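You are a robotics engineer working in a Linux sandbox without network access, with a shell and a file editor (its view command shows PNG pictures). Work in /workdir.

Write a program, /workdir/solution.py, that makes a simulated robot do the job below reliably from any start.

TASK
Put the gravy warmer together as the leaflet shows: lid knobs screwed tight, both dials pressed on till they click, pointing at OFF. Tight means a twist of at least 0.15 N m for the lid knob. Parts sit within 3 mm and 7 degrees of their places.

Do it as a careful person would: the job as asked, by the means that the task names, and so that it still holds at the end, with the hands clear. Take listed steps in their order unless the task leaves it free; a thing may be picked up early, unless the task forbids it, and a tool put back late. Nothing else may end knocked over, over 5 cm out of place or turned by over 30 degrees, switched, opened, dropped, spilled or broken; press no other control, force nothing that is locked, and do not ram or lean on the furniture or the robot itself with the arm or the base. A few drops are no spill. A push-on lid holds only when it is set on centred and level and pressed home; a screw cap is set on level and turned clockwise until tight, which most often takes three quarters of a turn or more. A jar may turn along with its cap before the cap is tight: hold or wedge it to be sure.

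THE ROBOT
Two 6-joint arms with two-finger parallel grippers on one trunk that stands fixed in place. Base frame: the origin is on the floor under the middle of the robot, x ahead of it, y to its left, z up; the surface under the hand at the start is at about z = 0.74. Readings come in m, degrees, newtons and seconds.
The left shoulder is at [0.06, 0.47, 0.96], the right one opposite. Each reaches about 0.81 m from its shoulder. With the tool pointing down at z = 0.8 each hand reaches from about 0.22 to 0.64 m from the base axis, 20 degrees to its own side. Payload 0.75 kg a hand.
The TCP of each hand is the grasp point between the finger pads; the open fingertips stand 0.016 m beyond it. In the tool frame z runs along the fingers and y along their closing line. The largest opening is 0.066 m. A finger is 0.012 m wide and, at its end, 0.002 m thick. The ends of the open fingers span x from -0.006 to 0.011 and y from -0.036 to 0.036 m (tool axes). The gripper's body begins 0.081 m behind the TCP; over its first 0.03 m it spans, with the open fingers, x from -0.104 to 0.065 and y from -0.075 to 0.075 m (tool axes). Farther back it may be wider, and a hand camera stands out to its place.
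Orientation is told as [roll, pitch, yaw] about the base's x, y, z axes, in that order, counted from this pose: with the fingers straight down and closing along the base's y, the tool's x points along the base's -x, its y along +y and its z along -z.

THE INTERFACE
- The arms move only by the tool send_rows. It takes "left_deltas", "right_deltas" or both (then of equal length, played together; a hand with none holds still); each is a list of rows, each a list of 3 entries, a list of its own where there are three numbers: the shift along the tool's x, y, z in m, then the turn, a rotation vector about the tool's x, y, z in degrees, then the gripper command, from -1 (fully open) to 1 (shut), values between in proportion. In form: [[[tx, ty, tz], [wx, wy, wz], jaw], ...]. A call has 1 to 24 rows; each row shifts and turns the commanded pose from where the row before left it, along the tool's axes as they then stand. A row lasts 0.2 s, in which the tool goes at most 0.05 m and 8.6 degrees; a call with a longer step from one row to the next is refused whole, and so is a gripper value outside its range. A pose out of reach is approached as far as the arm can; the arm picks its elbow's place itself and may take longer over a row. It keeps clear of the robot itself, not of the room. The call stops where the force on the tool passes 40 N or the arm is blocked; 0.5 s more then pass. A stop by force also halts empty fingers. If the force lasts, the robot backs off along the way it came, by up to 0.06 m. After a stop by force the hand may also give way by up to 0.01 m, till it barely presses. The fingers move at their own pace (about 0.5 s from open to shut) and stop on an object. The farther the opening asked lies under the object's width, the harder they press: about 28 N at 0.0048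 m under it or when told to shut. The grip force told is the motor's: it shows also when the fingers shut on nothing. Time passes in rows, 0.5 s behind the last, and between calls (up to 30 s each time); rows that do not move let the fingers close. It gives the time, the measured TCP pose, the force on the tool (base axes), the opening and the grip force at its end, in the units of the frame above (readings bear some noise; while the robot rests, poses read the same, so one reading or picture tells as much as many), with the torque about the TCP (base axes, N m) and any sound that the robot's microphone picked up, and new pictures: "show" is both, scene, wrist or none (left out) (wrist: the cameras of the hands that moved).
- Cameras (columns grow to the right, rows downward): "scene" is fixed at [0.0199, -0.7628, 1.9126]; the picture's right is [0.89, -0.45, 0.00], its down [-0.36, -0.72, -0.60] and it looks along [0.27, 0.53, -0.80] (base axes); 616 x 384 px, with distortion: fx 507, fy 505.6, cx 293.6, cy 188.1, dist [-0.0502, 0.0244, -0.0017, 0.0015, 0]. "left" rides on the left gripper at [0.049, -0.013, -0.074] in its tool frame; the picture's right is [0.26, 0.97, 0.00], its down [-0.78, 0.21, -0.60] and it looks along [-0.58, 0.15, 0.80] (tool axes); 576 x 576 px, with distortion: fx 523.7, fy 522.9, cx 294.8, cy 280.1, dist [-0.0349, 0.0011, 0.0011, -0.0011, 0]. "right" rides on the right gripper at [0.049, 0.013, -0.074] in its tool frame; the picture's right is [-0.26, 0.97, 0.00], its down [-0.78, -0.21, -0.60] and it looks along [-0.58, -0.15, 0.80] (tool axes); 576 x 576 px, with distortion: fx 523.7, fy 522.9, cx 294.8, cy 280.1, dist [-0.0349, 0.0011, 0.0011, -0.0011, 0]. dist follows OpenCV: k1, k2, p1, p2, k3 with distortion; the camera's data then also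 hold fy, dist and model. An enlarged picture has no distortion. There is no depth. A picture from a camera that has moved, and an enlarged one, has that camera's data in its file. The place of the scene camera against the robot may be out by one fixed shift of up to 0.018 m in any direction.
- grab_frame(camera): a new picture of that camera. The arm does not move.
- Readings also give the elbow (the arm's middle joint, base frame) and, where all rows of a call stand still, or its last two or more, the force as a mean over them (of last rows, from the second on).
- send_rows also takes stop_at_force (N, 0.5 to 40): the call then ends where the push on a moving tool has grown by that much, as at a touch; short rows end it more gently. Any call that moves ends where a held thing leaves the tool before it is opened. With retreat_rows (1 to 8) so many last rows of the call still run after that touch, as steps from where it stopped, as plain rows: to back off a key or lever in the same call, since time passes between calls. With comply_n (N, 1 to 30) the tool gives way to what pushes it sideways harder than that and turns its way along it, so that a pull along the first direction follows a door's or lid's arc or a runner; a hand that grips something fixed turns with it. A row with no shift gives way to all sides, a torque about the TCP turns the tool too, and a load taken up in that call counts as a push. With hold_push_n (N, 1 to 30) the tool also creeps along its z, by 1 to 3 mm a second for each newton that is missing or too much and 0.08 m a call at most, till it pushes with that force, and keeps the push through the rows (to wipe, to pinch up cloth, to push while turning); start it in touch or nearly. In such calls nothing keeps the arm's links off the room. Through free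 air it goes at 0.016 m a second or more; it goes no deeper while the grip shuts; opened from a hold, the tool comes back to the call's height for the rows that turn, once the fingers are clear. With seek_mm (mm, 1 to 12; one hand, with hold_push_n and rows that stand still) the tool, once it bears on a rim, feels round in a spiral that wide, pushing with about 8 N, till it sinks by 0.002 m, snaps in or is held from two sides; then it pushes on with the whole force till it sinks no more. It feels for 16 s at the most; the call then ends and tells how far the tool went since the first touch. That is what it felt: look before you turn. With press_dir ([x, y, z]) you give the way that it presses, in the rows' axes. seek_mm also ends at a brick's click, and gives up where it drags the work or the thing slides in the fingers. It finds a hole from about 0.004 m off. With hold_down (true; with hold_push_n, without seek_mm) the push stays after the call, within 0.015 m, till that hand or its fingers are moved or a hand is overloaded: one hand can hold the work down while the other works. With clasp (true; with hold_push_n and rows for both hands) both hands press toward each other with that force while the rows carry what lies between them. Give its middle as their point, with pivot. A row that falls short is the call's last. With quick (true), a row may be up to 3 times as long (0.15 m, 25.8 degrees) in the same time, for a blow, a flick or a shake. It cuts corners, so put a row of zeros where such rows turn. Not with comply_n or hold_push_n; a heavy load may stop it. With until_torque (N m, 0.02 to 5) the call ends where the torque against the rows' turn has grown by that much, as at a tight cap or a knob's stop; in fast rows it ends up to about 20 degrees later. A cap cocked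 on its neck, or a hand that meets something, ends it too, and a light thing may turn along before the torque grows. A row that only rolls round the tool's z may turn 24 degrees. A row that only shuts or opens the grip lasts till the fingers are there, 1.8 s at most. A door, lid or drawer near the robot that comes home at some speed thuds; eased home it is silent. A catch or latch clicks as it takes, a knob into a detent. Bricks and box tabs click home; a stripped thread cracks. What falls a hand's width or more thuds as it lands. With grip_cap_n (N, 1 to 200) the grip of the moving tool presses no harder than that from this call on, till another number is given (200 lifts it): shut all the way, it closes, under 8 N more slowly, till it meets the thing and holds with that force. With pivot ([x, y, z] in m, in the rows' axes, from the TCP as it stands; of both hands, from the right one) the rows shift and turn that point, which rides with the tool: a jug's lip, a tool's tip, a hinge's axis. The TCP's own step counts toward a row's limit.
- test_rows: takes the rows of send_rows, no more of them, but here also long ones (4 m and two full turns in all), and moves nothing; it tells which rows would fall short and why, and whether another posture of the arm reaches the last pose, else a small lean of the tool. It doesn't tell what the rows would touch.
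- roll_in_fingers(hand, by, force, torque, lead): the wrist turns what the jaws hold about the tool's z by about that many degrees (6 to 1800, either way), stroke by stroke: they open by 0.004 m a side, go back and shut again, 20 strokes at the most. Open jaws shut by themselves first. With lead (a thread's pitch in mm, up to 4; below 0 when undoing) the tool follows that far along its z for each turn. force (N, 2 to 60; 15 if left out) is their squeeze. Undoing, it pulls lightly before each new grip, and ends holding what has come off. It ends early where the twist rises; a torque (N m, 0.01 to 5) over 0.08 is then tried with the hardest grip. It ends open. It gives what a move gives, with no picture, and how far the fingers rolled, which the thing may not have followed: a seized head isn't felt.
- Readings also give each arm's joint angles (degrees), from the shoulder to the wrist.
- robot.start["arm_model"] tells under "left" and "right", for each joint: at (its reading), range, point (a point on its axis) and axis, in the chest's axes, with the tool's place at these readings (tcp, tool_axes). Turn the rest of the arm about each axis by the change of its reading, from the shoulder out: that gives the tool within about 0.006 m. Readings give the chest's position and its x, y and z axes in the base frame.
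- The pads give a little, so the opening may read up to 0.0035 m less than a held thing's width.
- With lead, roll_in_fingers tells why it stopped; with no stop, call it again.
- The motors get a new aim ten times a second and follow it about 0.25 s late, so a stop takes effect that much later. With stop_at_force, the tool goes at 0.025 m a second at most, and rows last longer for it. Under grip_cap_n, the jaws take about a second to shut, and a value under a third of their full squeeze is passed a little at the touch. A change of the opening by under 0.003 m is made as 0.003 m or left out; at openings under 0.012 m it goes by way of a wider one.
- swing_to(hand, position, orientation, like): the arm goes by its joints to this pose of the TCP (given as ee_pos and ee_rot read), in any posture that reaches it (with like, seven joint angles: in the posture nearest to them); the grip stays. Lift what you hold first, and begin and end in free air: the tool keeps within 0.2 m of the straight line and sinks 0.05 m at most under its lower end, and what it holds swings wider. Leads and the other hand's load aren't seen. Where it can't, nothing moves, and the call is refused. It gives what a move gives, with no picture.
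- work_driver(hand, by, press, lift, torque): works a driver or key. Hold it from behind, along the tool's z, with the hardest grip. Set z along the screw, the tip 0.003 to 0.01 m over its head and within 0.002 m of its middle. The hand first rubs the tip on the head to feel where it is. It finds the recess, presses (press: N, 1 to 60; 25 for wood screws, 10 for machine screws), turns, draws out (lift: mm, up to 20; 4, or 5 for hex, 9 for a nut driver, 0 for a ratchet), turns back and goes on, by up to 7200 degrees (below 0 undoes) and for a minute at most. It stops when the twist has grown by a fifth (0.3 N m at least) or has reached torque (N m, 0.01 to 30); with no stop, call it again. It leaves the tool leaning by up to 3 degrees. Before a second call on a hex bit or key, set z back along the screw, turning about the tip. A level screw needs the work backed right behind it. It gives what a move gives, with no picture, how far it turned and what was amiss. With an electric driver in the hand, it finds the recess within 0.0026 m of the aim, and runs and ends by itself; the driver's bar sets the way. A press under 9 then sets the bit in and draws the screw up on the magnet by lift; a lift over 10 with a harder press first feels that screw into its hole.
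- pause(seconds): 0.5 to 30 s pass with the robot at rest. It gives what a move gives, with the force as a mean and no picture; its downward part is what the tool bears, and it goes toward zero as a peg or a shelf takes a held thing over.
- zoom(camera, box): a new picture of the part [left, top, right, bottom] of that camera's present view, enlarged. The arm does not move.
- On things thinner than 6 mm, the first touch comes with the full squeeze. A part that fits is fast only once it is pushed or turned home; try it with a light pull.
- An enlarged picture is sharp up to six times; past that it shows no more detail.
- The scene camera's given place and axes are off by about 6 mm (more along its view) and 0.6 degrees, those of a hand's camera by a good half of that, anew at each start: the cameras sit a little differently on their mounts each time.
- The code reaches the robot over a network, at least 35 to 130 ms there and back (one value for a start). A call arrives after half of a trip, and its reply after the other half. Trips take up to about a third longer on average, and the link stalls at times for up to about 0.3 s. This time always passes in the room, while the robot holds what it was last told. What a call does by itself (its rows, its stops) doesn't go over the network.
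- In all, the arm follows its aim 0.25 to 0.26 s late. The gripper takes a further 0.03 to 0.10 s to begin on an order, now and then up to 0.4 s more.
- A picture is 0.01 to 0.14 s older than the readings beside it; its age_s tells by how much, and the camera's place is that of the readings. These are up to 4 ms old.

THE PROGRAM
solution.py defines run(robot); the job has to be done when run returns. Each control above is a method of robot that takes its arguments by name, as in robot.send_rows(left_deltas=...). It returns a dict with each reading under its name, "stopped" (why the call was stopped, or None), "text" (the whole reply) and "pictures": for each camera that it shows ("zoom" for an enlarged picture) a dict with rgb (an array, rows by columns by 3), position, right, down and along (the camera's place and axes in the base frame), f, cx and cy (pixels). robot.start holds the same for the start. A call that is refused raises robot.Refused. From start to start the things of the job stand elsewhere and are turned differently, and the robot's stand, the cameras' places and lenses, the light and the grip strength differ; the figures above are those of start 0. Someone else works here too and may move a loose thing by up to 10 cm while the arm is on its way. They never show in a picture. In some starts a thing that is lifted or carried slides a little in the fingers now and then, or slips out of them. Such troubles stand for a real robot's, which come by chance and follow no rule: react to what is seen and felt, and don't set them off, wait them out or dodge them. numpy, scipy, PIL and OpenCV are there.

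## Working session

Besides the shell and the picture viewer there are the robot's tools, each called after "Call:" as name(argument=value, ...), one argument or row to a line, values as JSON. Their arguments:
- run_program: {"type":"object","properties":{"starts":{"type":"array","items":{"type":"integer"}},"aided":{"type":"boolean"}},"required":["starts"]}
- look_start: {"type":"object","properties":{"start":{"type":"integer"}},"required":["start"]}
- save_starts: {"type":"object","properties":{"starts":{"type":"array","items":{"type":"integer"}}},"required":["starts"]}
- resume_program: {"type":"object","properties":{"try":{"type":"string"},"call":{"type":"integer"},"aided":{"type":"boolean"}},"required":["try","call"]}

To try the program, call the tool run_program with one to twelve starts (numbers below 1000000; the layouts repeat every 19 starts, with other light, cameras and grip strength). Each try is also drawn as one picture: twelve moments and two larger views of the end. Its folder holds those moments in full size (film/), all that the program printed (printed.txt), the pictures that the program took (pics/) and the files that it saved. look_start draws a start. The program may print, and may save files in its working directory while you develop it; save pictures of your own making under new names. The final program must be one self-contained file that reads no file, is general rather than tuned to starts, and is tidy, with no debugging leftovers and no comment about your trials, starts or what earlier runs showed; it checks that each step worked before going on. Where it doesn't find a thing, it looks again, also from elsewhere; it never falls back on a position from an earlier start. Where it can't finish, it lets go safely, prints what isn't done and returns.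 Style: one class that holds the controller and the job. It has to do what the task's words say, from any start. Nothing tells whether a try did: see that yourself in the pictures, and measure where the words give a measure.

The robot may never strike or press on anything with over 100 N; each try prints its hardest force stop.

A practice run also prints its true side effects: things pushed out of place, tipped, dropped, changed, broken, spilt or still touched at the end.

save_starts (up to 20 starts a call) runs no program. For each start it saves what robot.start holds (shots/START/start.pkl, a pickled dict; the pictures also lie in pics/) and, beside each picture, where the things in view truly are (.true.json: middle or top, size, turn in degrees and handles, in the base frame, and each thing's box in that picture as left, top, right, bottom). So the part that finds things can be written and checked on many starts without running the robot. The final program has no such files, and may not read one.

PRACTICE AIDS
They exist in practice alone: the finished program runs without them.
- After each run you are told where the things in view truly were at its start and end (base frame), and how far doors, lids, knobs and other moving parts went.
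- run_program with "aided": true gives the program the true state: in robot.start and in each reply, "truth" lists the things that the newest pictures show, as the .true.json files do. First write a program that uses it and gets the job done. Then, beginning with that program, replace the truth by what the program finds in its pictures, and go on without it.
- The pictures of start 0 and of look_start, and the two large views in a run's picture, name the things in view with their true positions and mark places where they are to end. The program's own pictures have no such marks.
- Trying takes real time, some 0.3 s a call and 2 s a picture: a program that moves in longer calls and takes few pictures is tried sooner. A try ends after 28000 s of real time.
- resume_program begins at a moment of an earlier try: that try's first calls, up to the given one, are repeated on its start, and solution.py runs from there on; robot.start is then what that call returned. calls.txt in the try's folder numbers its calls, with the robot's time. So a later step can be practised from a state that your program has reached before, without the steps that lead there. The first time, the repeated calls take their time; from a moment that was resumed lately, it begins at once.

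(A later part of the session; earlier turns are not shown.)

```bash
cd /workdir && cat src/d_motion.py src/e_looking.py
```

```text
# ---------------------------------------------------------------- controller and job

Setback = RuntimeWarning        # raised where a step did not work out; the job then looks again and retries it


class WarmerAssembly:
    """Drives both arms and assembles the warmer."""

    def __init__(self, robot):
        self.robot = robot
        self.rng = np.random.default_rng(0)
        self.arms = [self.new_arm('left', 1, 0), self.new_arm('right', -1, 12)]
        # Estimated together: for each arm six joint offsets and the camera's seat, then the warmer's place and yaw.
        self.state = np.r_[np.zeros(24), 0, 0, DECK, 0]
        self.doubt = variances(*[0.8, 0.6, 0.8, 2, 1.5, 2.5, 0.3, 0.3, 0.3, 3, 3, 3.5] * 2, 1, 1, 0.3, 1)
        # A part's pose is None while it is missing; its station is the side of the warmer that it has been given to.
        self.parts = [Record(kind=kind, index=index, pose=None, station=None, pointer_seen=False, fast=False,
                             lost_at=None, stance=None, twists=[]) for kind in KINDS for index in (0, 1)]
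        self.table = None
        self.sounds = []
        self.snags = []         # tool poses at which the present step has met setbacks
        self.read(robot.start)
        for arm in self.arms:
            arm.command = arm.q

    def new_arm(self, name, side, index):
        start = self.robot.start
        model, picture = start['arm_model'][name], start['pictures'][name]
        arm = Record(name=name, side=side, offsets=slice(index, index + 6), seat=slice(index + 6, index + 12),
                     shoulder=np.round((np.array(model['point'][1]) + start['chest position']) * 1000),
                     signs=np.array([-side, 1, 1, -side, 1, -side]),
                     lens=Record(focal=picture['f'], centre=np.array([picture['cx'], picture['cy']])),
                     jaw=-1.0, command=None, bias=np.zeros(6), drag=np.zeros(6), load=None, hold=None, origin=None,
                     parked=True)
        camera = shift(*picture['position'] * 1000)
        camera[:3, :3] = np.c_[picture['right'], picture['down'], picture['along']]
        arm.mount = twist(untwist(inverse(forward(arm, np.delete(model['at'], 2) * arm.signs)) @ camera))
        return arm

    # ------------------------------------------------------------ readings and true poses

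    def read(self, reply):
        for arm in self.arms:
            q = np.delete(reply[arm.name + '_joint angles'], 2) * arm.signs
            point = forward(arm, q)[:3, 3]
            slopes = motion_per_joint(arm, q, point)[3:]
            miss = np.array(reply[arm.name + '_ee_pos']) * 1000 - point
            arm.q = q + slopes.T @ np.linalg.solve(slopes @ slopes.T + 8 * np.eye(3), miss)
            arm.width = reply[arm.name + '_width'] * 1000
            arm.force, arm.torque = np.array(reply[arm.name + '_wrist_force']), np.array(reply[arm.name + '_torque'])
            if arm.load:
                arm.load.pose = self.tool(arm) @ arm.hold
        self.sounds.append(str(reply.get('heard')))
        return reply

    def other(self, arm):
        return self.arms[arm is self.arms[0]]

    def tool(self, arm):
        return forward(arm, arm.q + self.state[arm.offsets])

    def camera_mount(self, arm, state=None):
        return arm.mount @ twist((self.state if state is None else state)[arm.seat])

    def warmer(self, state=None):
        x, y, z, yaw = (self.state if state is None else state)[24:]
        return shift(x, y, z) @ turn(z=yaw)

    def readings_for(self, arm, poses):
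        """The joint readings at which the tool truly has these poses."""
        return joints_for(arm, np.asarray(poses)) - self.state[arm.offsets]

    def revise(self, state):
        """Takes over a new estimate; what lies on the warmer goes along with it."""
        for part in self.lying():
            if self.on_warmer(part.pose):
                part.pose = self.warmer(state) @ inverse(self.warmer()) @ part.pose
        self.state = state

    # ------------------------------------------------------------ room to move

    def lying(self, but=None):
        """The parts whose place is known and that are in no hand."""
        return [part for part in self.parts
                if part.pose is not None and part is not but and all(part is not arm.load for arm in self.arms)]

    def on_warmer(self, pose):
        return (abs((inverse(self.warmer()) @ pose)[:2, 3]) < WARMER_HALF[:2]).all() and pose[2, 3] > BOARD + 12

    def boxes(self):
        boxes = [(self.warmer() @ shift(z=-WARMER_HALF[2]), WARMER_HALF), (np.eye(4), CART_HALF)]
        return boxes + self.table.boxes if self.table else boxes

    def gaps(self, points, parts):
        """How far points are from the table, from each fixed thing on it and from each of some parts."""
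        gaps = [points[..., 2] - TABLE] + [box_gap(pose, half, points) for pose, half in self.boxes()]
        for well in apply(self.warmer(), WELLS):
            inward, up = WELL_RADIUS - norm((points - well)[..., :2], axis=-1), points[..., 2] - well[2]
            gaps[1] = np.maximum.reduce([gaps[1], np.minimum(inward + 16, up + 10), np.minimum(inward, up + WELL_DEPTH)])
        if self.table:
            aside = read_map(self.table.clutter, points)
            gaps.append(np.hypot(aside, np.maximum(0, points[..., 2] - CLUTTER)))
        return np.array(gaps + [lathe_gap(KINDS[p.kind].shape, apply(inverse(p.pose), points)) for p in parts])

    def crowding(self, arm, tools, points, margins, parts):
        """For each tool pose, the cost of its points and the forearm coming nearer to things than their margins."""
        q = np.radians(joints_for(arm, tools)).T
        along = np.c_[np.sin(q[1] + q[2]) * np.cos(q[0]), np.sin(q[1] + q[2]) * np.sin(q[0]), np.cos(q[1] + q[2])]
        forearm = apply_each(tools, -HAND * UP[None]) - np.arange(0, 200, 60)[:, None] * along[:, None] - 45 * UP
        margins = np.r_[np.broadcast_to(margins, len(points)), np.full(4, 20.0)]
        points = np.hstack([apply_each(tools, points), forearm])
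        gaps = self.gaps(points, parts)
        if self.other(arm).load:
            gaps[0] = np.minimum(gaps[0], box_gap(self.tool(self.other(arm)) @ shift(z=-110), [130, 130, 200], points))
        room = (gaps / margins).min(-1)
        return (10 * np.maximum(0, 1 - room) ** 2 + 0.5 * np.exp(-np.maximum(room, 0) / 1.5)).sum(0)

    def pose_costs(self, arm, tools, width, margin, parts):
        """How awkward each tool pose is, for the joints and for room; infinite where it cannot be reached."""
        costs, points = strain(self.readings_for(arm, tools)), hand_points(width)
        reached = np.isfinite(costs)
        if reached.any():
            margins = margin + np.minimum(12, 0.13 * (16 - points[:, 2]))
            costs[reached] += self.crowding(arm, tools[reached], points, margins, parts)
        for snag in self.snags:
            costs += 2 * np.exp(-(((tools - snag) / [0.6, 0.6, 0.6, 90]) ** 2).sum((1, 2)))
        return costs

    # ------------------------------------------------------------ motion

    @staticmethod
    def lead(arm, q, sense=0.0, push=0.0):
        """How far the command has to lead the readings for joints that move in that sense, or rest where it is 0.

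        push is the force with which the fingertips are to bear down; a held part's weight is allowed for.
        """
        push -= KINDS[arm.load.kind].weight if arm.load else 0
        levers = np.degrees(motion_per_joint(arm, q, apply(forward(arm, q), FINGERTIPS))[5]) / 1000
        middle, half = friction_band(q)
        return middle + arm.bias + sense * (half + arm.drag) - push * levers / JOINT_STIFFNESS

    def take_over(self, arm):
        """Sets the arm's command outright to where it rests, so that the rows after it start from a known one."""
        command = arm.q + self.lead(arm, arm.q)
        pose = forward(arm, command)
        angles = Rotation.from_matrix((pose @ FINGERS_DOWN)[:3, :3]).as_euler('xyz', degrees=True)
        with suppress(self.robot.Refused):
            self.read(self.robot.swing_to(hand=arm.name, position=(pose[:3, 3] / 1000).tolist(),
                                          orientation=angles.tolist(), like=np.insert(command * arm.signs, 2, 0).tolist()))
            arm.command = command

    def send(self, arm, commands):
        """Plays joint commands as rows; a stretched elbow and a shoulder that lifts hard go slowly, or they stall."""
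        rows, pose = [], forward(arm, arm.command)
        for q in commands:
            whole, (_, rise, bend, *_) = untwist(inverse(pose) @ forward(arm, q)), arm.command - q
            shoulder_pace = 0.8 + 7 * max(0, 3.25 + self.lead(arm, arm.command, -1.0)[1])
            elbow_pace = 0.9 + 0.16 * max(0, min(q[2], arm.command[2]) - 38)
            count = int(max(norm(whole[:3]) / 7.8, norm(whole[3:]) / 45.0, rise / shoulder_pace, abs(bend) / elbow_pace)) + 1
            for between in np.linspace(arm.command, q, count + 1)[1:]:
                step = untwist(inverse(pose) @ forward(arm, between))
                rows.append([(step[3:] / 1000).tolist(), step[:3].tolist(), arm.jaw])
                pose = forward(arm, between)
            arm.command = q
        for first in range(0, len(rows), 24):
            try:
                reply = self.read(self.robot.send_rows(**{arm.name + '_deltas': rows[first:first + 24]}))
                trouble = reply['stopped'] or 'out of reach' in reply['text'] and 'out of reach'
            except self.robot.Refused as refusal:
                trouble = refusal
            if trouble:
                arm.command = arm.q
                self.take_over(arm)
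                raise Setback(f'the {arm.name} arm was stopped: {trouble}')

    def follow(self, arm, path, push=0.0):
        """Leads the joints along a path of readings, and learns their friction from where a free move ends."""
        commands, first = [], arm.q
        sense = np.tanh(3 * (self.lead(arm, first, push=push) - self.lead(arm, first)))
        for before, q in zip([path[0] if push else first] + list(path), path):
            sense = np.where(abs(q - before) > 0.01, np.sign(q - before), sense)
            if not commands:
                commands.append(before + self.lead(arm, before, 0.8 * sense, 0.8 * push))
            commands.append(q + self.lead(arm, q, sense, push))
        self.send(arm, commands)
        if not push:
            steady = (abs(arm.q - first) > 1.0) & (sense * (path[-1] - path[len(path) // 2]) > 0.3)
            miss = steady * np.clip(path[-1] - arm.q, -0.5, 0.5) * 0.08
            arm.bias, arm.drag = arm.bias + miss, np.maximum(arm.drag + sense * miss, -0.5 * friction_band(first)[1])

    def glide(self, arm, pose, pace=12.0, push=0.0):
        """Moves the tool along a straight line, as far as the joints allow; pace is the longest step of a row."""
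        start, first = self.tool(arm), arm.q
        whole = untwist(inverse(start) @ pose)
        shares = eased(max(norm(whole[3:]), 5 * norm(whole[:3])) / pace)
        path = self.readings_for(arm, [blend(start, pose, share) for share in shares]).clip(JOINT_LOW, JOINT_HIGH)
        if abs(np.diff(np.r_[[first], path], axis=0)).max() > 30:
            raise Setback(f'the {arm.name} arm cannot go straight there')
        self.follow(arm, path, push)

    def settle(self, arm, pose, point=FINGERTIPS, within=(1.0, 1.5)):
        """Nudges single joints until a point of the tool is near enough its place: (sideways, in height)."""
        goal, boost, last = apply(pose, point), np.zeros(6), np.zeros(6)
        weights = np.r_[np.full(3, 0.5), 1 / within[0], 1 / within[0], 1 / within[1]]
        for leniency in (1, 1, 1, 1.2, 1.4, 1.6, 1.9, 2.2, 2.6, 3, 3, 3):
            tool = self.tool(arm)
            miss = np.r_[untwist(pose @ inverse(tool))[:3], goal - apply(tool, point)] * weights
            if max(norm(miss[:3]), norm(miss[3:5]), abs(miss[5])) < leniency:
                return
            slopes, choices = motion_per_joint(arm, arm.q + self.state[arm.offsets], goal) * weights[:, None], []
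            for free in ([0, 4], [0], [4], [1], [0, 1], [1, 4], [0, 1, 4], [0, 3, 4, 5], [0, 1, 3, 4, 5], range(6)):
                step, some = np.zeros(6), slopes[:, free]
                step[free] = np.linalg.solve(some.T @ some + 0.05 * np.eye(len(free)), some.T @ miss)
                fuss = (step != 0) @ [0.1, 0.2, 0.6, 0.1, 0.1, 0.05]
                choices.append((norm(slopes @ step - miss) ** 2 + fuss, step))
            step = min(choices, key=lambda choice: choice[0])[1]
            sense, before = np.sign(step), arm.q
            boost = np.where(sense == last, boost, 0)
            self.send(arm, [arm.q + step + self.lead(arm, arm.q, 0.9 * sense) + sense * boost])
            stuck = sense * (arm.q - before) < 0.4 * abs(step)
            boost, last = np.where(stuck, boost + [0.05, 0.12, 0.12, 0.12, 0.1, 0.12], boost / 2), sense
        raise Setback(f'the {arm.name} hand does not get to its place')

    def set_jaws(self, arm, width):
        """Opens or shuts the fingers while the joints rest without strain."""
        rest = arm.q + self.lead(arm, arm.q)
        self.send(arm, [rest])
        arm.jaw = float(np.clip(1 - 2 * width / OPENING, -1, 1))
        self.send(arm, [rest] * 2)

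    def arch(self, arm, goal, top):
        """The corners of a way to some readings that first rises to a height, as far as the arm can."""
        ends = np.array([forward(arm, q) for q in (arm.q, goal)])
        ends[:, 2, 3] = np.maximum(ends[:, 2, 3], top)
        return np.array([arm.q, *joints_for(arm, ends).clip(JOINT_LOW, JOINT_HIGH), goal])

    def fly(self, arm, pose):
        """Takes the tool to a pose by the lowest arch that keeps clear of everything."""
        goal, points = self.readings_for(arm, pose).clip(JOINT_LOW, JOINT_HIGH), hand_points(arm.width)
        if arm.load:
            points = np.r_[points, cage(KINDS[arm.load.kind].shape, arm.hold)]
        choices, level = [], max(pose[2, 3], self.tool(arm)[2, 3])
        for rise in (-300, 0, 35, 70, 110, 160, 220):
            corners = self.arch(arm, goal, level + rise)
            path = np.vstack([np.linspace(a, b, int(1.5 * rows_between(arm, a, b)) + 2)[1:]
                              for a, b in zip(corners, corners[1:])])
            tools = np.array([forward(arm, q + self.state[arm.offsets]) for q in path])
            costs = self.crowding(arm, tools, points, 30.0, self.lying())
            choices.append((np.maximum(0, costs - 1.5).sum() + max(0, rise + 35) / 50, corners))
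            if costs.max() < 1.5:
                break
        corners = min(choices, key=lambda choice: choice[0])[1]
        slowness = 1 + 0.3 * KINDS[arm.load.kind].weight if arm.load else 1
        legs = [a + eased(slowness * rows_between(arm, a, b))[:, None] * (b - a)
                for a, b in zip(corners, corners[1:]) if abs(b - a).max() > 0.1]
        arm.parked = False
< truncated lines 257-300 >
..."""
        ray = unit(np.r_[((294, 200) - arm.lens.centre) / arm.lens.focal, 1])
        ways = np.array(list(product(range(-75, 76, 15), range(-30, 41, 10), (1.0, 1.3, 1.7))))
        tools = np.array([hand_pose(heading(point - arm.shoulder) + azimuth, tip, point)
                          @ shift(*-apply(self.camera_mount(arm), ray * distance * scale)) for azimuth, tip, scale in ways])
        costs = self.pose_costs(arm, tools, arm.width, 35.0, self.lying())
        costs += (((ways - [aside, lean, 1]) / [45, 25, 0.4]) ** 2).sum(1)
        eyes = (tools @ self.camera_mount(arm))[:, :3, 3]
        sights = point + np.linspace(30, distance, 20)[:, None] * unit(eyes - point)[:, None]
        costs += 6 * np.clip(1 - self.gaps(sights, self.lying(but))[1:].min((0, 2)) / 16, 0, 1)
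        if costs.min() > 25:
            raise Setback(f'the {arm.name} camera has no view of {point.round()}')
        self.travel(arm, tools[costs.argmin()])

    def learn(self, predict, slack, view, model, least, rounds=1):
        """Fits a model whose pose in the camera follows from the state, and corrects the state by what is found.

        slack is the covariance of what the state cannot explain. Tells whether the model was there.
        """
        expected = predict(self.state)
        slopes = jacobian(lambda state: untwist(inverse(expected) @ predict(state)), self.state)
        spread = slopes @ self.doubt @ slopes.T + slack
        fit = fit_pose(view, model, view.pose @ expected, spread, self.rng, rounds)
        if fit.match < least or fit.hits < 50:
            return False
        gain = self.doubt @ slopes.T @ np.linalg.inv(spread)
        self.revise(self.state + gain @ untwist(inverse(view.pose @ expected) @ fit.pose))
        self.doubt = self.doubt - gain @ (spread - fit.spread) @ gain.T
        return True

    def calibrate_camera(self, arm, views):
        """Finds how the camera sits on the hand from the open fingers, which stand still in all its pictures."""
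        view = Record(**vars(views[0]))
        view.rgb, view.clear = np.mean([v.rgb for v in views], axis=0), np.pad(np.ones((FRAME - 8,) * 2, np.uint8), 4)
        edges = np.vstack([polyline(finger_points(FINGER_OUTLINE, side, view.width), 1.0) for side in (1, -1)])
        return self.learn(lambda state: inverse(self.camera_mount(arm, state)), variances(*[0.05] * 3, *[0.1] * 3),
                          prepare_edges(view), lambda eye: edges, 0.7, rounds=2)

    def unscreened(self, edges, pose, eye, but=None):
        """Those edges of a thing at a pose that no other part hides from the eye, which is given in its frame."""
        for part in self.parts:
            if part is not but and part.pose is not None and norm((part.pose - pose)[:3, 3]) < 220:
                local = inverse(part.pose) @ pose
                edges = edges[~screened(KINDS[part.kind].shape, apply(local, edges[:, :3]), apply(local, eye))]
        return edges

    # ------------------------------------------------------------ the warmer

    def warmer_edges(self, eye):
        return self.unscreened(WARMER_EDGES, self.warmer(), eye)

    def sight_warmer(self, view, rounds=1):
        """Corrects the calibration and the warmer's place by its top; False if that is not where it should be."""
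        arm = view.arm

        def camera(state):
            return forward(arm, view.q + state[arm.offsets]) @ self.camera_mount(arm, state)

        in_camera = inverse(camera(self.state)) @ self.warmer()
        wobble = jacobian(lambda v: untwist(inverse(in_camera) @ twist(v) @ in_camera), np.zeros(6))
        slack = wobble @ variances(0.15, 0.15, 0.2, 0.5, 0.5, 0.5) @ wobble.T
        found = self.learn(lambda state: inverse(camera(state)) @ self.warmer(state), slack, view, self.warmer_edges,
                           0.55, rounds)
        view.pose = camera(self.state)
        return found

    def spot_warmer(self, view):
        """Searches a whole picture for the warmer; tells whether it shows there beyond doubt."""
        for guess in dark_plates(view):
            fits = []
            for plate, pose in product(PLATES, (guess, guess @ turn(z=180))):
                if not self.table or angle_between(pose[:3, 0], self.warmer()[:3, 0]) <= 90:
                    fit = fit_pose(view, lambda eye: moved(shift(*-plate), self.warmer_edges(eye + plate)), pose,
                                   variances(2.5, 2.5, 4, 8, 8, 10), self.rng, rounds=2)
                    fits.append((fit, apply(fit.pose, -plate)))
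            (best, middle), (second, _) = sorted(fits, key=lambda item: -item[0].hits)[:2]
            if best.match > 0.6 and best.hits > max(120, second.hits + 35):
                middle = on_plane(view, project(view, middle), UP * DECK)
                self.revise(np.r_[self.state[:24], middle, heading(best.pose[:3, 0])])
                self.doubt[24:, 24:] += variances(15, 15, 0, 4)
                return self.sight_warmer(view, rounds=3)
        return False

    def stand_at(self, arm, azimuth, radius, lean, z):
        """Goes to a lookout, given from the arm's shoulder with the azimuth counted away from the other arm."""
        azimuth *= arm.side
        self.travel(arm, hand_pose(azimuth, lean, arm.shoulder * [1, 1, 0] + apply(turn(z=azimuth), [radius, 0, z])))

    def find_warmer(self, arm):
        for lookout in WARMER_LOOKOUTS:
            self.stand_at(arm, *lookout)
            view = self.look(arm)
            if self.sight_warmer(view, rounds=3) or self.spot_warmer(view):
                return view
        raise Setback('the warmer is nowhere to be seen')

    def check_warmer(self, arm, point, distance, aside=0.0, lean=0.0):
        """Looks at a point of the warmer to see where it stands now, and searches for it if it has been moved."""
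        for turned in (0, -35, 35):
            self.face(arm, apply(self.warmer(), point), distance, aside + turned, lean)
            view = self.look(arm)
            if self.sight_warmer(view, rounds=2):
                break
            if not self.spot_warmer(view):
                view = self.find_warmer(arm)
        return view

    # ------------------------------------------------------------ the parts

    def fit_part(self, view, kind, pose, spread, but=None, rounds=1):
        def model(eye):
            edges = outline(KINDS[kind].shape, eye)
            if self.on_warmer(pose):
                edges = edges[(apply(pose, edges[:, :3])[:, 2] > DECK) | (norm(edges[:, :2], axis=1) < 50)]
            return self.unscreened(edges, pose, eye, but) if but else edges

        fit = fit_pose(view, model, pose, spread, self.rng, rounds)
        fit.kind, fit.good = kind, fit.match > KINDS[kind].match and fit.hits > 40
        fit.sure = fit.match > 1.15 * KINDS[kind].match
        return fit

    def adopt(self, part, view, pose):
        """Records a part's pose as seen in a view; a dial that is in no hand gets its pointer along y."""
        holders = [arm for arm in self.arms if arm.load is part]
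        angle = pointer_turn(view, pose) if part.kind == 'dial' and not holders else None
        part.pose, part.pointer_seen = pose @ turn(z=angle or 0), angle is not None
        for arm in holders:
            arm.hold = inverse(self.tool(arm)) @ part.pose

    def measure(self, arm, part, *ranges):
        """Corrects a part's pose from where the camera is, searching wider while the fit is poor; False if it is gone."""
        kind, fits = KINDS[part.kind], []
        pivot = apply(inverse(arm.hold), FINGERTIPS) if arm.load is part else kind.shape.middle
        for lean, stray, height in ranges:
            view = self.look(arm, middle_of(part), kind.shape.size / 2 + 2.5 * stray + 4)
            fit = self.fit_part(view, part.kind, part.pose, leeway(part.pose, pivot, lean, stray, height), part, rounds=2)
            fit.view, fit.moved = view, norm(apply(fit.pose, kind.shape.middle) - middle_of(part))
            if fit.good or fit.hits > 40 and fit.match > 0.8 * kind.match and fit.moved < 1.5:
                fits.append(fit)
            if fit.good and fit.match > 0.55:
                break
        if fits:
            best = max(fits, key=lambda fit: fit.match - min(0.05, 0.01 * fit.moved))
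            self.adopt(part, best.view, best.pose)
        return bool(fits)

    def identify(self, view, kinds, spot, ground):
        """The best fit of a part of these kinds lying toward a spot, or None."""
        fits, tries = [], [[(kind, *way) for way in rest_poses(kind, view, spot, ground)] for kind in kinds]
        for ways in zip(*tries):
            fits += [fit for fit in (self.fit_part(view, *way) for way in ways) if fit.good]
            if any(fit.match > 1.3 * KINDS[fit.kind].match for fit in fits):
                break
        return max(fits, key=lambda fit: fit.hits * fit.match, default=None)

    def register(self, view, fit):
        """Decides which part has been found: one that was missing, or else the nearest of its kind, which was moved."""
        if fit.kind == 'crock':
            rim = project(view, apply(fit.pose, circle(57, 74, 60)[:, :3]))
            red = np.median(redness(sample(view.rgb, rim))[sample(view.clear, rim) > 0]) > 0.35
            parts = [part for part in self.parts if part.kind == 'crock' and (part.index == 0) == red]
        else:
            parts = [part for part in self.parts if part.kind == fit.kind]

        def unlikelihood(part):
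            return 25 if part.pose is None else norm((part.pose - fit.pose)[:3, 3]) + 1000 * self.on_warmer(part.pose)

        part = min(parts, key=unlikelihood)
        sought_in_vain = part.lost_at is not None and norm(middle_of(fit) - part.lost_at) < 12
        at_leaflet = self.table and box_gap(*self.table.boxes[-1], middle_of(fit)) < 25
        suspect = sought_in_vain or at_leaflet or unlikelihood(part) > 25
        if unlikelihood(part) < 150 and (fit.sure or not suspect):
            self.adopt(part, view, fit.pose)

    def notice(self, arm, keenness=1.0):
        """Takes a wide picture, and a close one of each spot on the wood that no known thing accounts for."""
        view = self.look(arm)
        for kinds, radius, z, least in ((('lid', 'crock'), 58, 780, 0.11), (('dial', 'collar', 'knob'), 15, 757, 0.22)):
            for spot in odd_spots(view, radius, z, least / keenness)[:10]:
                sight = spot + np.arange(-25, 400, 5)[:, None] * unit(view.pose[:3, 3] - spot)
                if self.gaps(sight[sight[:, 2] > BOARD + 5], self.lying()).min() > 4 and all(
                        norm(sight - middle_of(part), axis=1).min() > 15 for part in self.lying()):
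                    close = self.look(arm, spot, 1.3 * radius + 20)
                    fit = self.identify(close, kinds, spot, (TABLE + BOARD) / 2)
                    if fit:
                        self.register(close, fit)
        return view

    def nearer_arm(self, point):
        return min(self.arms, key=lambda arm: norm(point - arm.shoulder))

    def comb(self, arm, part, place):
        """Looks spot by spot for a part round a place on the warmer, where nothing stands out as it does on wood."""
        kind, levels = KINDS[part.kind], np.arange(-WELL_DEPTH - 1, 30)
        spots = apply(self.warmer(), level_grid(0, 12 - WARMER_HALF, WARMER_HALF, 18).reshape(-1, 3))
        for spot in sorted(spots[norm((spots - place)[:, :2], axis=1) < 110], key=lambda spot: norm(spot - place)):
            rings = spot + np.array([circle(0.9 * kind.shape.radius, z, 12)[:, :3] for z in levels])
            ground = DECK + max(levels[self.gaps(rings, self.lying()).min((0, 2)) < 0], default=0)
            spot = np.r_[spot[:2], ground] + kind.shape.middle
            view = self.look(arm, spot, 1.3 * kind.shape.radius + 20)
            fit = self.identify(view, [part.kind], spot, ground)
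            if fit and fit.sure and norm(middle_of(fit) - spot) < 22 and all(
                    norm(middle_of(fit) - middle_of(other)) > 6 for other in self.lying()):
                return self.adopt(part, view, fit.pose)

    def search(self, part):
        """If a part is missing, looks for it where it was lost and then all over the table."""
        near = self.warmer()[:3, 3] if part.lost_at is None else part.lost_at
        places = [near] + sorted((np.array([x, y, BOARD]) for x in (330, 490, 650) for y in np.linspace(-520, 520, 7)),
                                 key=lambda place: norm(place - near))
        for aside, place in product((0, 50, -50), places):
            if part.pose is not None:
                return
            arm = self.nearer_arm(place)
            self.face(arm, np.r_[place[:2], BOARD], 380, aside, -20)
            self.notice(arm, keenness=1.7)
            if part.pose is None and place is part.lost_at:
                self.face(arm, np.r_[place[:2], DECK], 300, aside, -10)
                self.comb(arm, part, place)
        raise Setback(f'a {part.kind} is nowhere to be seen')

    def examine(self, arm, part):
        """Takes a close look at a part, from other sides too if need be; if it is gone, finds it again."""
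        shape, last = KINDS[part.kind].shape, middle_of(part)
        for aside, lean in ((0, 0), (45, 10), (-45, 10)):
            self.face(arm, last, 170 + 2 * shape.radius, aside, lean, part)
            if self.measure(arm, part, NEAR, FAR):
                return
            known, part.pose = part.pose, None
            self.notice(arm)
            if part.pose is not None:
                raise Setback(f'the {part.kind} is not where it was')
            part.pose = known
        part.pose, part.lost_at = None, last
        raise Setback(f'the {part.kind} is not where it was')

    def survey(self):
        """Calibrates each arm on the warmer, finds the parts and maps what else is on the table."""
        sheets = []
        for arm in self.arms:
            self.take_over(arm)
            arm.parked = False
            self.park(arm)
        for arm in self.arms:
            backdrops = []
            for lookout in WARMER_LOOKOUTS[2::-1] + WARMER_LOOKOUTS[3:]:
                self.stand_at(arm, *lookout)
                backdrops.append(self.look(arm))
                if len(backdrops) >= 3 and self.calibrate_camera(arm, backdrops):
                    break
            else:
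                raise Setback(f'the {arm.name} camera does not show its fingers')
            self.find_warmer(arm)
            for distance, aside, lean in ((330, 45, 20), (220, 20, 30), (270, 0, 0), (220, -20, 30), (330, -45, 20)):
                view = self.check_warmer(arm, np.array([0, -35.0, 0]), distance, aside * arm.side, lean)
            sheets.append(wood_from_above(view))
            for lookout in TABLE_LOOKOUTS:
                self.stand_at(arm, *lookout)
                sheets.append(wood_from_above(self.notice(arm)))
        self.table = map_table(sheets, lambda points: self.gaps(points, self.lying())[1:].min(0) < 35)
```

```bash
cd /workdir && sed -n 120,172p src/b_vision.py; echo ......; sed -n 252,280p src/d_motion.py; sed -n 1,24p src/e_looking.py
```

```text
def edge_offsets(view, seen, reach):
    """For each sample, the offset along its normal to the nearest edge of its direction (nan where there is none)."""
    steps = np.arange(-reach - 1, reach + 1.1, 0.5)
    gradient = sample(view.gradient, seen.pixels[:, None] + steps[:, None] * seen.normals[:, None])
    nx, ny = seen.normals.T[..., None]
    strength = np.sqrt(np.maximum(0, gradient[..., 0] * (nx * nx - ny * ny) + gradient[..., 1] * 2 * nx * ny))
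    square = strength ** 2 > 0.7 * norm(gradient, axis=2)
    strength = ndimage.gaussian_filter1d(strength, 0.8, axis=1)
    before, here, after = strength[:, :-2], strength[:, 1:-1], strength[:, 2:]
    peak = (here > before) & (here >= after) & (here > view.faint * 1.2) & square[:, 1:-1] & seen.clear[:, None]
    offsets = steps[1:-1] + 0.25 * (after - before) / np.maximum(2 * here - before - after, 1e-9)
    pick = np.where(peak, abs(offsets) - 0.3 * np.log(here + 1e-9), np.inf).argmin(1)
    rows = np.arange(len(pick))
    return np.where(peak[rows, pick], offsets[rows, pick], np.nan), here[rows, pick] / view.faint


def refine_pose(view, model, pose, expected, spread):
    """Least squares on the edges of a view, with a prior.

    The match is the share of samples that lie on an edge; it is less where those of one direction all fail to.
    """
    prior = np.linalg.inv(spread)
    for reach in (3.0, 3.0, 2.0, 2.0, 1.5):
        seen = seen_edges(view, pose, model(apply(inverse(pose), view.pose[:3, 3])))
        offsets, strength = edge_offsets(view, seen, reach)
        found, hit = ~np.isnan(offsets), abs(offsets) < 1.0
        across, offsets = np.einsum('kni,ni->nk', seen.slopes, seen.normals)[found], offsets[found]
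        trust = np.minimum(1, strength[found] / 4) / (1 + (2.5 * offsets / reach) ** 2) ** 2
        trust *= 160 / max(40, trust.sum())
        weight = prior + across.T @ (across * trust[:, None])
        pull = prior @ untwist(inverse(pose) @ expected) + across.T @ (trust * offsets)
        pose = pose @ twist(np.linalg.solve(weight, pull))
    share, facing = hit.sum() / max(seen.clear.sum(), 30), (circle(1, 0, 12)[:, :2] @ seen.normals.T) ** 4
    worst = ((facing @ hit + 3 * share) / (facing @ seen.clear + 3)).min()
    return Record(pose=pose, spread=np.linalg.inv(weight), match=min(share, 2 * worst), hits=hit.sum(),
                  count=seen.clear.sum())


def fit_pose(view, model, expected, spread, rng, rounds=1):
    fits = [refine_pose(view, model, search_pose(view, model, expected, spread, rng), expected, spread)
            for _ in range(rounds)]
    return max(fits, key=lambda fit: fit.hits)


def variances(*deviations):
    return np.diag(np.square(np.array(deviations, float)))


def level_grid(z, low, high, cell):
    """The cells' places of a map of the level plane z."""
    return np.dstack(np.meshgrid(np.arange(low[0], high[0], cell), np.arange(low[1], high[1], cell), [z]))
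......
        corners = min(choices, key=lambda choice: choice[0])[1]
        slowness = 1 + 0.3 * KINDS[arm.load.kind].weight if arm.load else 1
        legs = [a + eased(slowness * rows_between(arm, a, b))[:, None] * (b - a)
                for a, b in zip(corners, corners[1:]) if abs(b - a).max() > 0.1]
        arm.parked = False
        for leg in legs:
            self.follow(arm, leg)

    def travel(self, arm, pose):
        """Parks the other arm, unless that holds a part, takes the tool to a pose and lets its swing die down."""
        if not self.other(arm).load:
            self.park(self.other(arm))
        self.fly(arm, pose)
        self.read(self.robot.pause(seconds=0.8))

    def approach(self, arm, pose):
        """Travels to a pose in free air from which fine work begins."""
        self.travel(arm, pose)
        self.take_over(arm)

    def park(self, arm):
        if not arm.parked:
            self.fly(arm, hand_pose(0, 0, [330, arm.shoulder[1], 1050]))
            arm.parked = True

    def withdraw(self, arm):
        """Draws the fingers back and up from what they are round."""
        self.glide(arm, backed(self.tool(arm)))

    # ------------------------------------------------------------ looking

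    def look(self, arm, point=None, radius=None):
        """A picture of the arm's camera, enlarged to so much round a point if one is given."""
        view = Record(arm=arm, q=arm.q, width=arm.width, pose=self.tool(arm) @ self.camera_mount(arm), **vars(arm.lens))
        box = np.array([0, 0, FRAME, FRAME])
        if point is not None:
            half = np.clip(1.1 * view.focal * radius / norm(point - view.pose[:3, 3]), 56, FRAME / 2)
            middle = np.clip(project(view, point), half, FRAME - half)
            box = np.r_[middle - half, middle + half]
        picture = self.robot.zoom(camera=arm.name, box=[int(round(b)) for b in box])['pictures']['zoom']
        view.rgb = np.ascontiguousarray(picture['rgb'])
        view.focal, view.centre = np.float32(picture['f']), np.float32([picture['cx'], picture['cy']])
        hidden = sum(hull_mask(view, apply(self.tool(hand), finger_points(solid, side, hand.width)))
                     for hand in self.arms if hand is arm or hand.load for solid in FINGER_SOLIDS for side in (1, -1))
        view.clear = cv2.erode((hidden == 0).astype(np.uint8), np.ones((11, 11)), borderValue=0)
        return prepare_edges(view)

    def face(self, arm, point, distance, aside=0.0, lean=0.0, but=None):
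        """Brings the camera to a clear view of a point, about that far off, that far round it and with that lean."""
        ray = unit(np.r_[((294, 200) - arm.lens.centre) / arm.lens.focal, 1])
        ways = np.array(list(product(range(-75, 76, 15), range(-30, 41, 10), (1.0, 1.3, 1.7))))
        tools = np.array([hand_pose(heading(point - arm.shoulder) + azimuth, tip, point)
                          @ shift(*-apply(self.camera_mount(arm), ray * distance * scale)) for azimuth, tip, scale in ways])
```

```bash
cd /workdir && cat src/f_handling.py
```

```text
    # ------------------------------------------------------------ planning

    def entry(self, part, pose):
        """How far straight up or down a part has to go at a pose."""
        return max(KINDS[part.kind].entry, DECK - pose[2, 3]) if self.on_warmer(pose) else 6

    def grasps(self, arm, part, pose, ways, lifted=True):
        """Tool poses and their costs for a part at a pose: a row for each way to hold it, a column for each spin."""
        tools = (pose @ SPINS[None] @ np.linalg.inv(ways)[:, None]).reshape(-1, 4, 4)
        parts = self.lying(part) + [Record(kind=part.kind, pose=pose)]
        costs = self.pose_costs(arm, tools, KINDS[part.kind].width + SLACK, 2.5, parts)
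        if lifted:
            above = shift(z=self.entry(part, pose) + 25) @ tools
            costs += 0.3 * (1 + KINDS[part.kind].weight) * strain(self.readings_for(arm, above))
        return tools.reshape(len(ways), -1, 4, 4), costs.reshape(len(ways), -1)

    def hold_costs(self, part, pose):
        """The least cost of a part at a pose for each arm and each way to hold it."""
        ways, dislike = holds(part)
        return np.array([self.grasps(arm, part, pose, ways)[1].min(1) + dislike for arm in self.arms])

    def free_spots(self, part):
        """Level places with room to set a part down, the roomiest first."""
        radius = KINDS[part.kind].shape.radius
        spots = np.array([[x, y, z] for x in range(260, 680, 15) for y in range(-500, 501, 15) for z in (TABLE, BOARD, DECK)])
        feet = spots[:, None] + circle(radius + 8, -3, 12)[:, :3]
        borne = (self.gaps(feet, []).min(0) < 0).all(1) & (read_map(self.table.inland, spots) > radius + 20)
        spots = spots[borne]
        room = np.zeros(len(spots))
        for reach in np.arange(0, radius + 80, 10):
            ring = spots[:, None] + circle(reach, 6 if reach < radius + 35 else 18, 24)[:, :3]
            room += 10 * ((room == reach) & (self.gaps(ring, self.lying(part)).min((0, 2)) > 4))
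        chosen = []
        for spot, space in sorted(zip(spots, room), key=lambda item: -item[1]):
            if space > radius + 22 and all(norm(spot - other) > 110 for other in chosen):
                chosen.append(spot)
        if part.kind == 'crock':
            between = apply(self.warmer(), np.linspace(*WELLS, 7)[2:5])
            chosen += [spot for spot in between if all(norm((spot - middle_of(p))[:2]) > 104 for p in self.lying(part))]
        return chosen

    def route(self, part, seat):
        """The first leg of the easiest way to a seat, by other places if the part must change hands or be righted.

        Returns the whole way's cost, the arm, how it is to hold the part, and where it is to set it down.
        """
        stops = [seat, part.pose]
        costs = [self.hold_costs(part, pose) for pose in stops]
        costs[0][:, holds(part)[0][:, 2, 2] > -0.5] = np.inf        # level fingers leave the camera no view of the seat
        if (costs[0] + costs[1]).min() > REGRASP + 4:
            spots = self.free_spots(part)
            stops += [shift(*spot) for spot in spots]
            if tilt(part.pose) > 60:
                shape = KINDS[part.kind].shape
                near = sorted((spot for spot in spots if spot[2] < DECK), key=lambda spot: norm(spot - middle_of(part)))
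                stops += [shift(*spot + UP * shape.radius) @ spin @ turn(y=90) @ shift(*-shape.middle)
                          for spot in near[:3] for spin in SPINS[::4]]
            costs += [self.hold_costs(part, pose) for pose in stops[2:]]
        costs = np.array(costs)
        legs = (costs[:, None] + costs[None]).min((2, 3))
        onward = np.r_[0, np.full(len(stops) - 1, np.inf)]
        for _ in range(3):
            onward[2:] = (legs + onward).min(1)[2:] + REGRASP
        stop = (legs[1] + onward).argmin()
        arm, way = np.unravel_index((costs[1] + costs[stop]).argmin(), costs[1].shape)
        return legs[1, stop] + onward[stop], self.arms[arm], holds(part)[0][way], stops[stop]

    # ------------------------------------------------------------ picking and placing

    def best_grasp(self, arm, part, pose, hold):
        """The easiest tool pose for a part held that way, and for a dial on its shaft the one that leaves it at OFF."""
        (tools,), (costs,) = self.grasps(arm, part, pose, hold[None])
        if costs.min() > 25:
            raise Setback(f'the {arm.name} arm cannot get at the {part.kind}')
        if part.kind == 'dial' and arm.load:
            costs = costs + [min(1.2, abs(self.off_error(tool @ hold)) / 80) for tool in tools]
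        return tools[costs.argmin()]

    def track(self, arm, part, tool):
        """Looks at a part that is just ahead of the fingers, and shifts a tool pose by as much as the part is off."""
        before = middle_of(part)
        if not self.measure(arm, part, CLOSE) or norm(middle_of(part) - before) > 8:
            raise Setback(f'the {part.kind} is not at the fingers')
        return shift(*middle_of(part) - before) @ tool

    def reach_round(self, arm, part, tool):
        """Brings the open fingers round a part at about that tool pose, checking on the way where the part is."""
        self.set_jaws(arm, KINDS[part.kind].width + SLACK)
        self.approach(arm, backed(tool))
        tool = self.track(arm, part, tool)
        self.glide(arm, tool, 8)
        self.settle(arm, tool if part.kind == 'crock' else self.track(arm, part, tool), within=(1.3, 1.2))

    def close_on(self, arm, part):
        width = KINDS[part.kind].width
        self.set_jaws(arm, 0)
        if abs(arm.width - width) > min(5, width / 2):
            raise Setback(f'the fingers missed the {part.kind}')

    def measure_load(self, arm):
        """Sees how the part sits in the fingers now."""
        if not self.measure(arm, arm.load, CLOSE, SLIPPED):
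            raise Setback(f'the {arm.load.kind} does not show in the fingers')

    def pick(self, arm, part, hold):
        self.reach_round(arm, part, self.best_grasp(arm, part, part.pose, hold))
        self.close_on(arm, part)
        arm.load, arm.hold, arm.origin = part, inverse(self.tool(arm)) @ part.pose, part.pose
        self.glide(arm, shift(z=self.entry(part, part.pose) + 18) @ self.tool(arm), 7)
        self.measure_load(arm)

    def base_offset(self, arm, goal):
        """How far the thing under a goal is off its known place, as far as it shows past the held part."""
        kind, under = KINDS[arm.load.kind], (inverse(self.warmer()) @ goal)[:3, 3] * [1, 1, 0]
        view, known = self.look(arm, goal[:3, 3], 45 + kind.shape.radius), self.warmer() @ shift(*under)
        fits = [fit_pose(view, lambda eye: moved(shift(*-under), self.warmer_edges(eye + under)), known,
                         variances(0.3, 0.3, 0.3, 1.5, 1.5, 1.2), self.rng, rounds=2)]
        for base in self.pile(arm.load)[:-1]:
            known = base.pose
            fits.append(self.fit_part(view, base.kind, known, variances(0.3, 0.3, 0.01, 1.5, 1.5, 1.2), base, rounds=2))
        if fits[-1].count > 80 and max(fit.match for fit in fits) < 0.3:
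            raise Setback(f'the seat of the {arm.load.kind} is not where it was')
        return (fits[-1].pose - known)[:3, 3] * (fits[-1].match > 0.5 and fits[-1].hits > 40)

    def lower(self, arm, goal, height):
        """Lowers the held part gently to a height above a goal."""
        for extra in (0, 3):
            self.glide(arm, shift(z=height - extra) @ goal @ inverse(arm.hold), 4, push=2.5)
            if (arm.load.pose - goal)[2, 3] < height + 2:
                break

    def sink(self, arm, goal, height, slack):
        """Lowers the held part and sees whether it has got there, or has caught and stayed behind or tipped."""
        self.lower(arm, goal, height)
        self.measure_load(arm)
        return (arm.load.pose - goal)[2, 3] < height + slack and tilt(arm.load.pose) < 6

    def second_sight(self, arm):
        """Has the idle arm see how a crock hangs over its well; the camera beside the crock does not see its foot."""
        helper = self.other(arm)
        for aside in (0, 25, -25):
            self.check_warmer(helper, WELLS[arm.load.station] + [0, -30, 20], 380, aside)
            if self.measure(helper, arm.load, SLIPPED, FAR):
                break
        self.park(helper)

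    def place(self, arm, seat):
        """Sets the held part on a seat on the warmer, steering by sight."""
        part, entry = arm.load, KINDS[arm.load.kind].entry
        goal = self.best_grasp(arm, part, seat, arm.hold) @ arm.hold
        seat = inverse(self.warmer()) @ goal

        def above(height):
            return shift(z=height) @ goal @ inverse(arm.hold)

        self.approach(arm, above(entry + 32))
        for nudge in ((0, 0), (0, 0), (1.5, 0), (-0.8, 1.3), (-0.8, -1.3)):
            self.measure_load(arm)
            self.glide(arm, above(entry + 17), 8)
            if part.kind == 'crock':
                self.second_sight(arm)
                goal = shift(*nudge) @ self.warmer() @ seat
                self.glide(arm, above(entry + 6), 5)
            else:
                goal = shift(*nudge) @ shift(*self.base_offset(arm, self.warmer() @ seat)) @ self.warmer() @ seat
                self.glide(arm, above(entry + 6), 5)
                self.measure_load(arm)
            self.settle(arm, above(entry + 4.5), arm.hold[:3, 3], (0.7, 2.5))
            if (entry < 12 or self.sink(arm, goal, entry - 9, 4.5)) and self.sink(arm, goal, 0, 2.8):
                return
            self.glide(arm, shift(z=entry + 28 - (part.pose - goal)[2, 3]) @ self.tool(arm), 7)
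        raise Setback(f'the {part.kind} does not go down')

    def put_down(self, arm, goal):
        """Leaves the held part at a free spot."""
        goal = self.best_grasp(arm, arm.load, goal, arm.hold) @ arm.hold
        self.approach(arm, shift(z=35) @ goal @ inverse(arm.hold))
        self.measure(arm, arm.load, CLOSE, SLIPPED)
        self.lower(arm, goal, -1)
        self.let_go(arm)

    def let_go(self, arm):
        self.set_jaws(arm, arm.width + SLACK * (arm.jaw > 0.9))
        arm.load = None
        self.withdraw(arm)
        self.set_jaws(arm, OPENING)

    def bring(self, part):
        """Takes a part to its seat, in as many legs as that needs. Returns the arm, which still holds it there."""
        for _ in range(5):
            _, arm, hold, stop = self.route(part, self.seat(part.kind, part.station))
            final = norm(stop - self.seat(part.kind, part.station)) < 1
            if final and KINDS[part.kind].base:
                self.verify(arm, self.pile(part)[-2])
            elif self.on_warmer(stop):
                stop = inverse(self.warmer()) @ stop
                self.inspect(arm, int(stop[0, 3] > 0), None)
                stop = self.warmer() @ stop
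            before = middle_of(part)
            self.examine(arm, part)
            if norm(middle_of(part) - before) < 15:
                self.pick(arm, part, hold)
                if final:
                    self.place(arm, self.seat(part.kind, part.station))
                    return arm
                self.put_down(arm, stop)
                self.examine(arm, part)
        raise Setback(f'the {part.kind} did not get to its seat')

    def move_out(self, part):
        """Takes a part from a tight place beside the warmer, where the crocks would leave the hand too little room."""
        costs = self.hold_costs(part, part.pose)
        if box_gap(*self.boxes()[0], middle_of(part)) < 70 and costs.min() > 4:
            stops = [shift(*spot) for spot in self.free_spots(part) if box_gap(*self.boxes()[0], spot) > 70] or [part.pose]
            costs = np.array([costs + self.hold_costs(part, stop) for stop in stops])
            stop, arm, way = np.unravel_index(costs.argmin(), costs.shape)
            self.examine(self.arms[arm], part)
            self.pick(self.arms[arm], part, holds(part)[0][way])
            self.put_down(self.arms[arm], stops[stop])

    def recover(self):
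        """After a setback: sets down what a hand still holds, and draws the hands clear."""
        for arm in self.arms:
            part = arm.load
            if part:
                self.set_jaws(arm, 0)
                if arm.width < KINDS[part.kind].width / 2:
                    part.lost_at, part.pose, arm.load = middle_of(part), None, None
            if arm.load:
                self.glide(arm, shift(z=self.entry(part, part.pose) + 10) @ self.tool(arm), 5)
                stops = [arm.origin] + [shift(*spot) for spot in self.free_spots(part)]
                costs = [self.grasps(arm, part, stop, arm.hold[None])[1].min() + REGRASP * (stop is arm.origin) for stop in stops]
                self.put_down(arm, stops[np.argmin(costs)])
            elif not arm.parked:
                self.let_go(arm)
```

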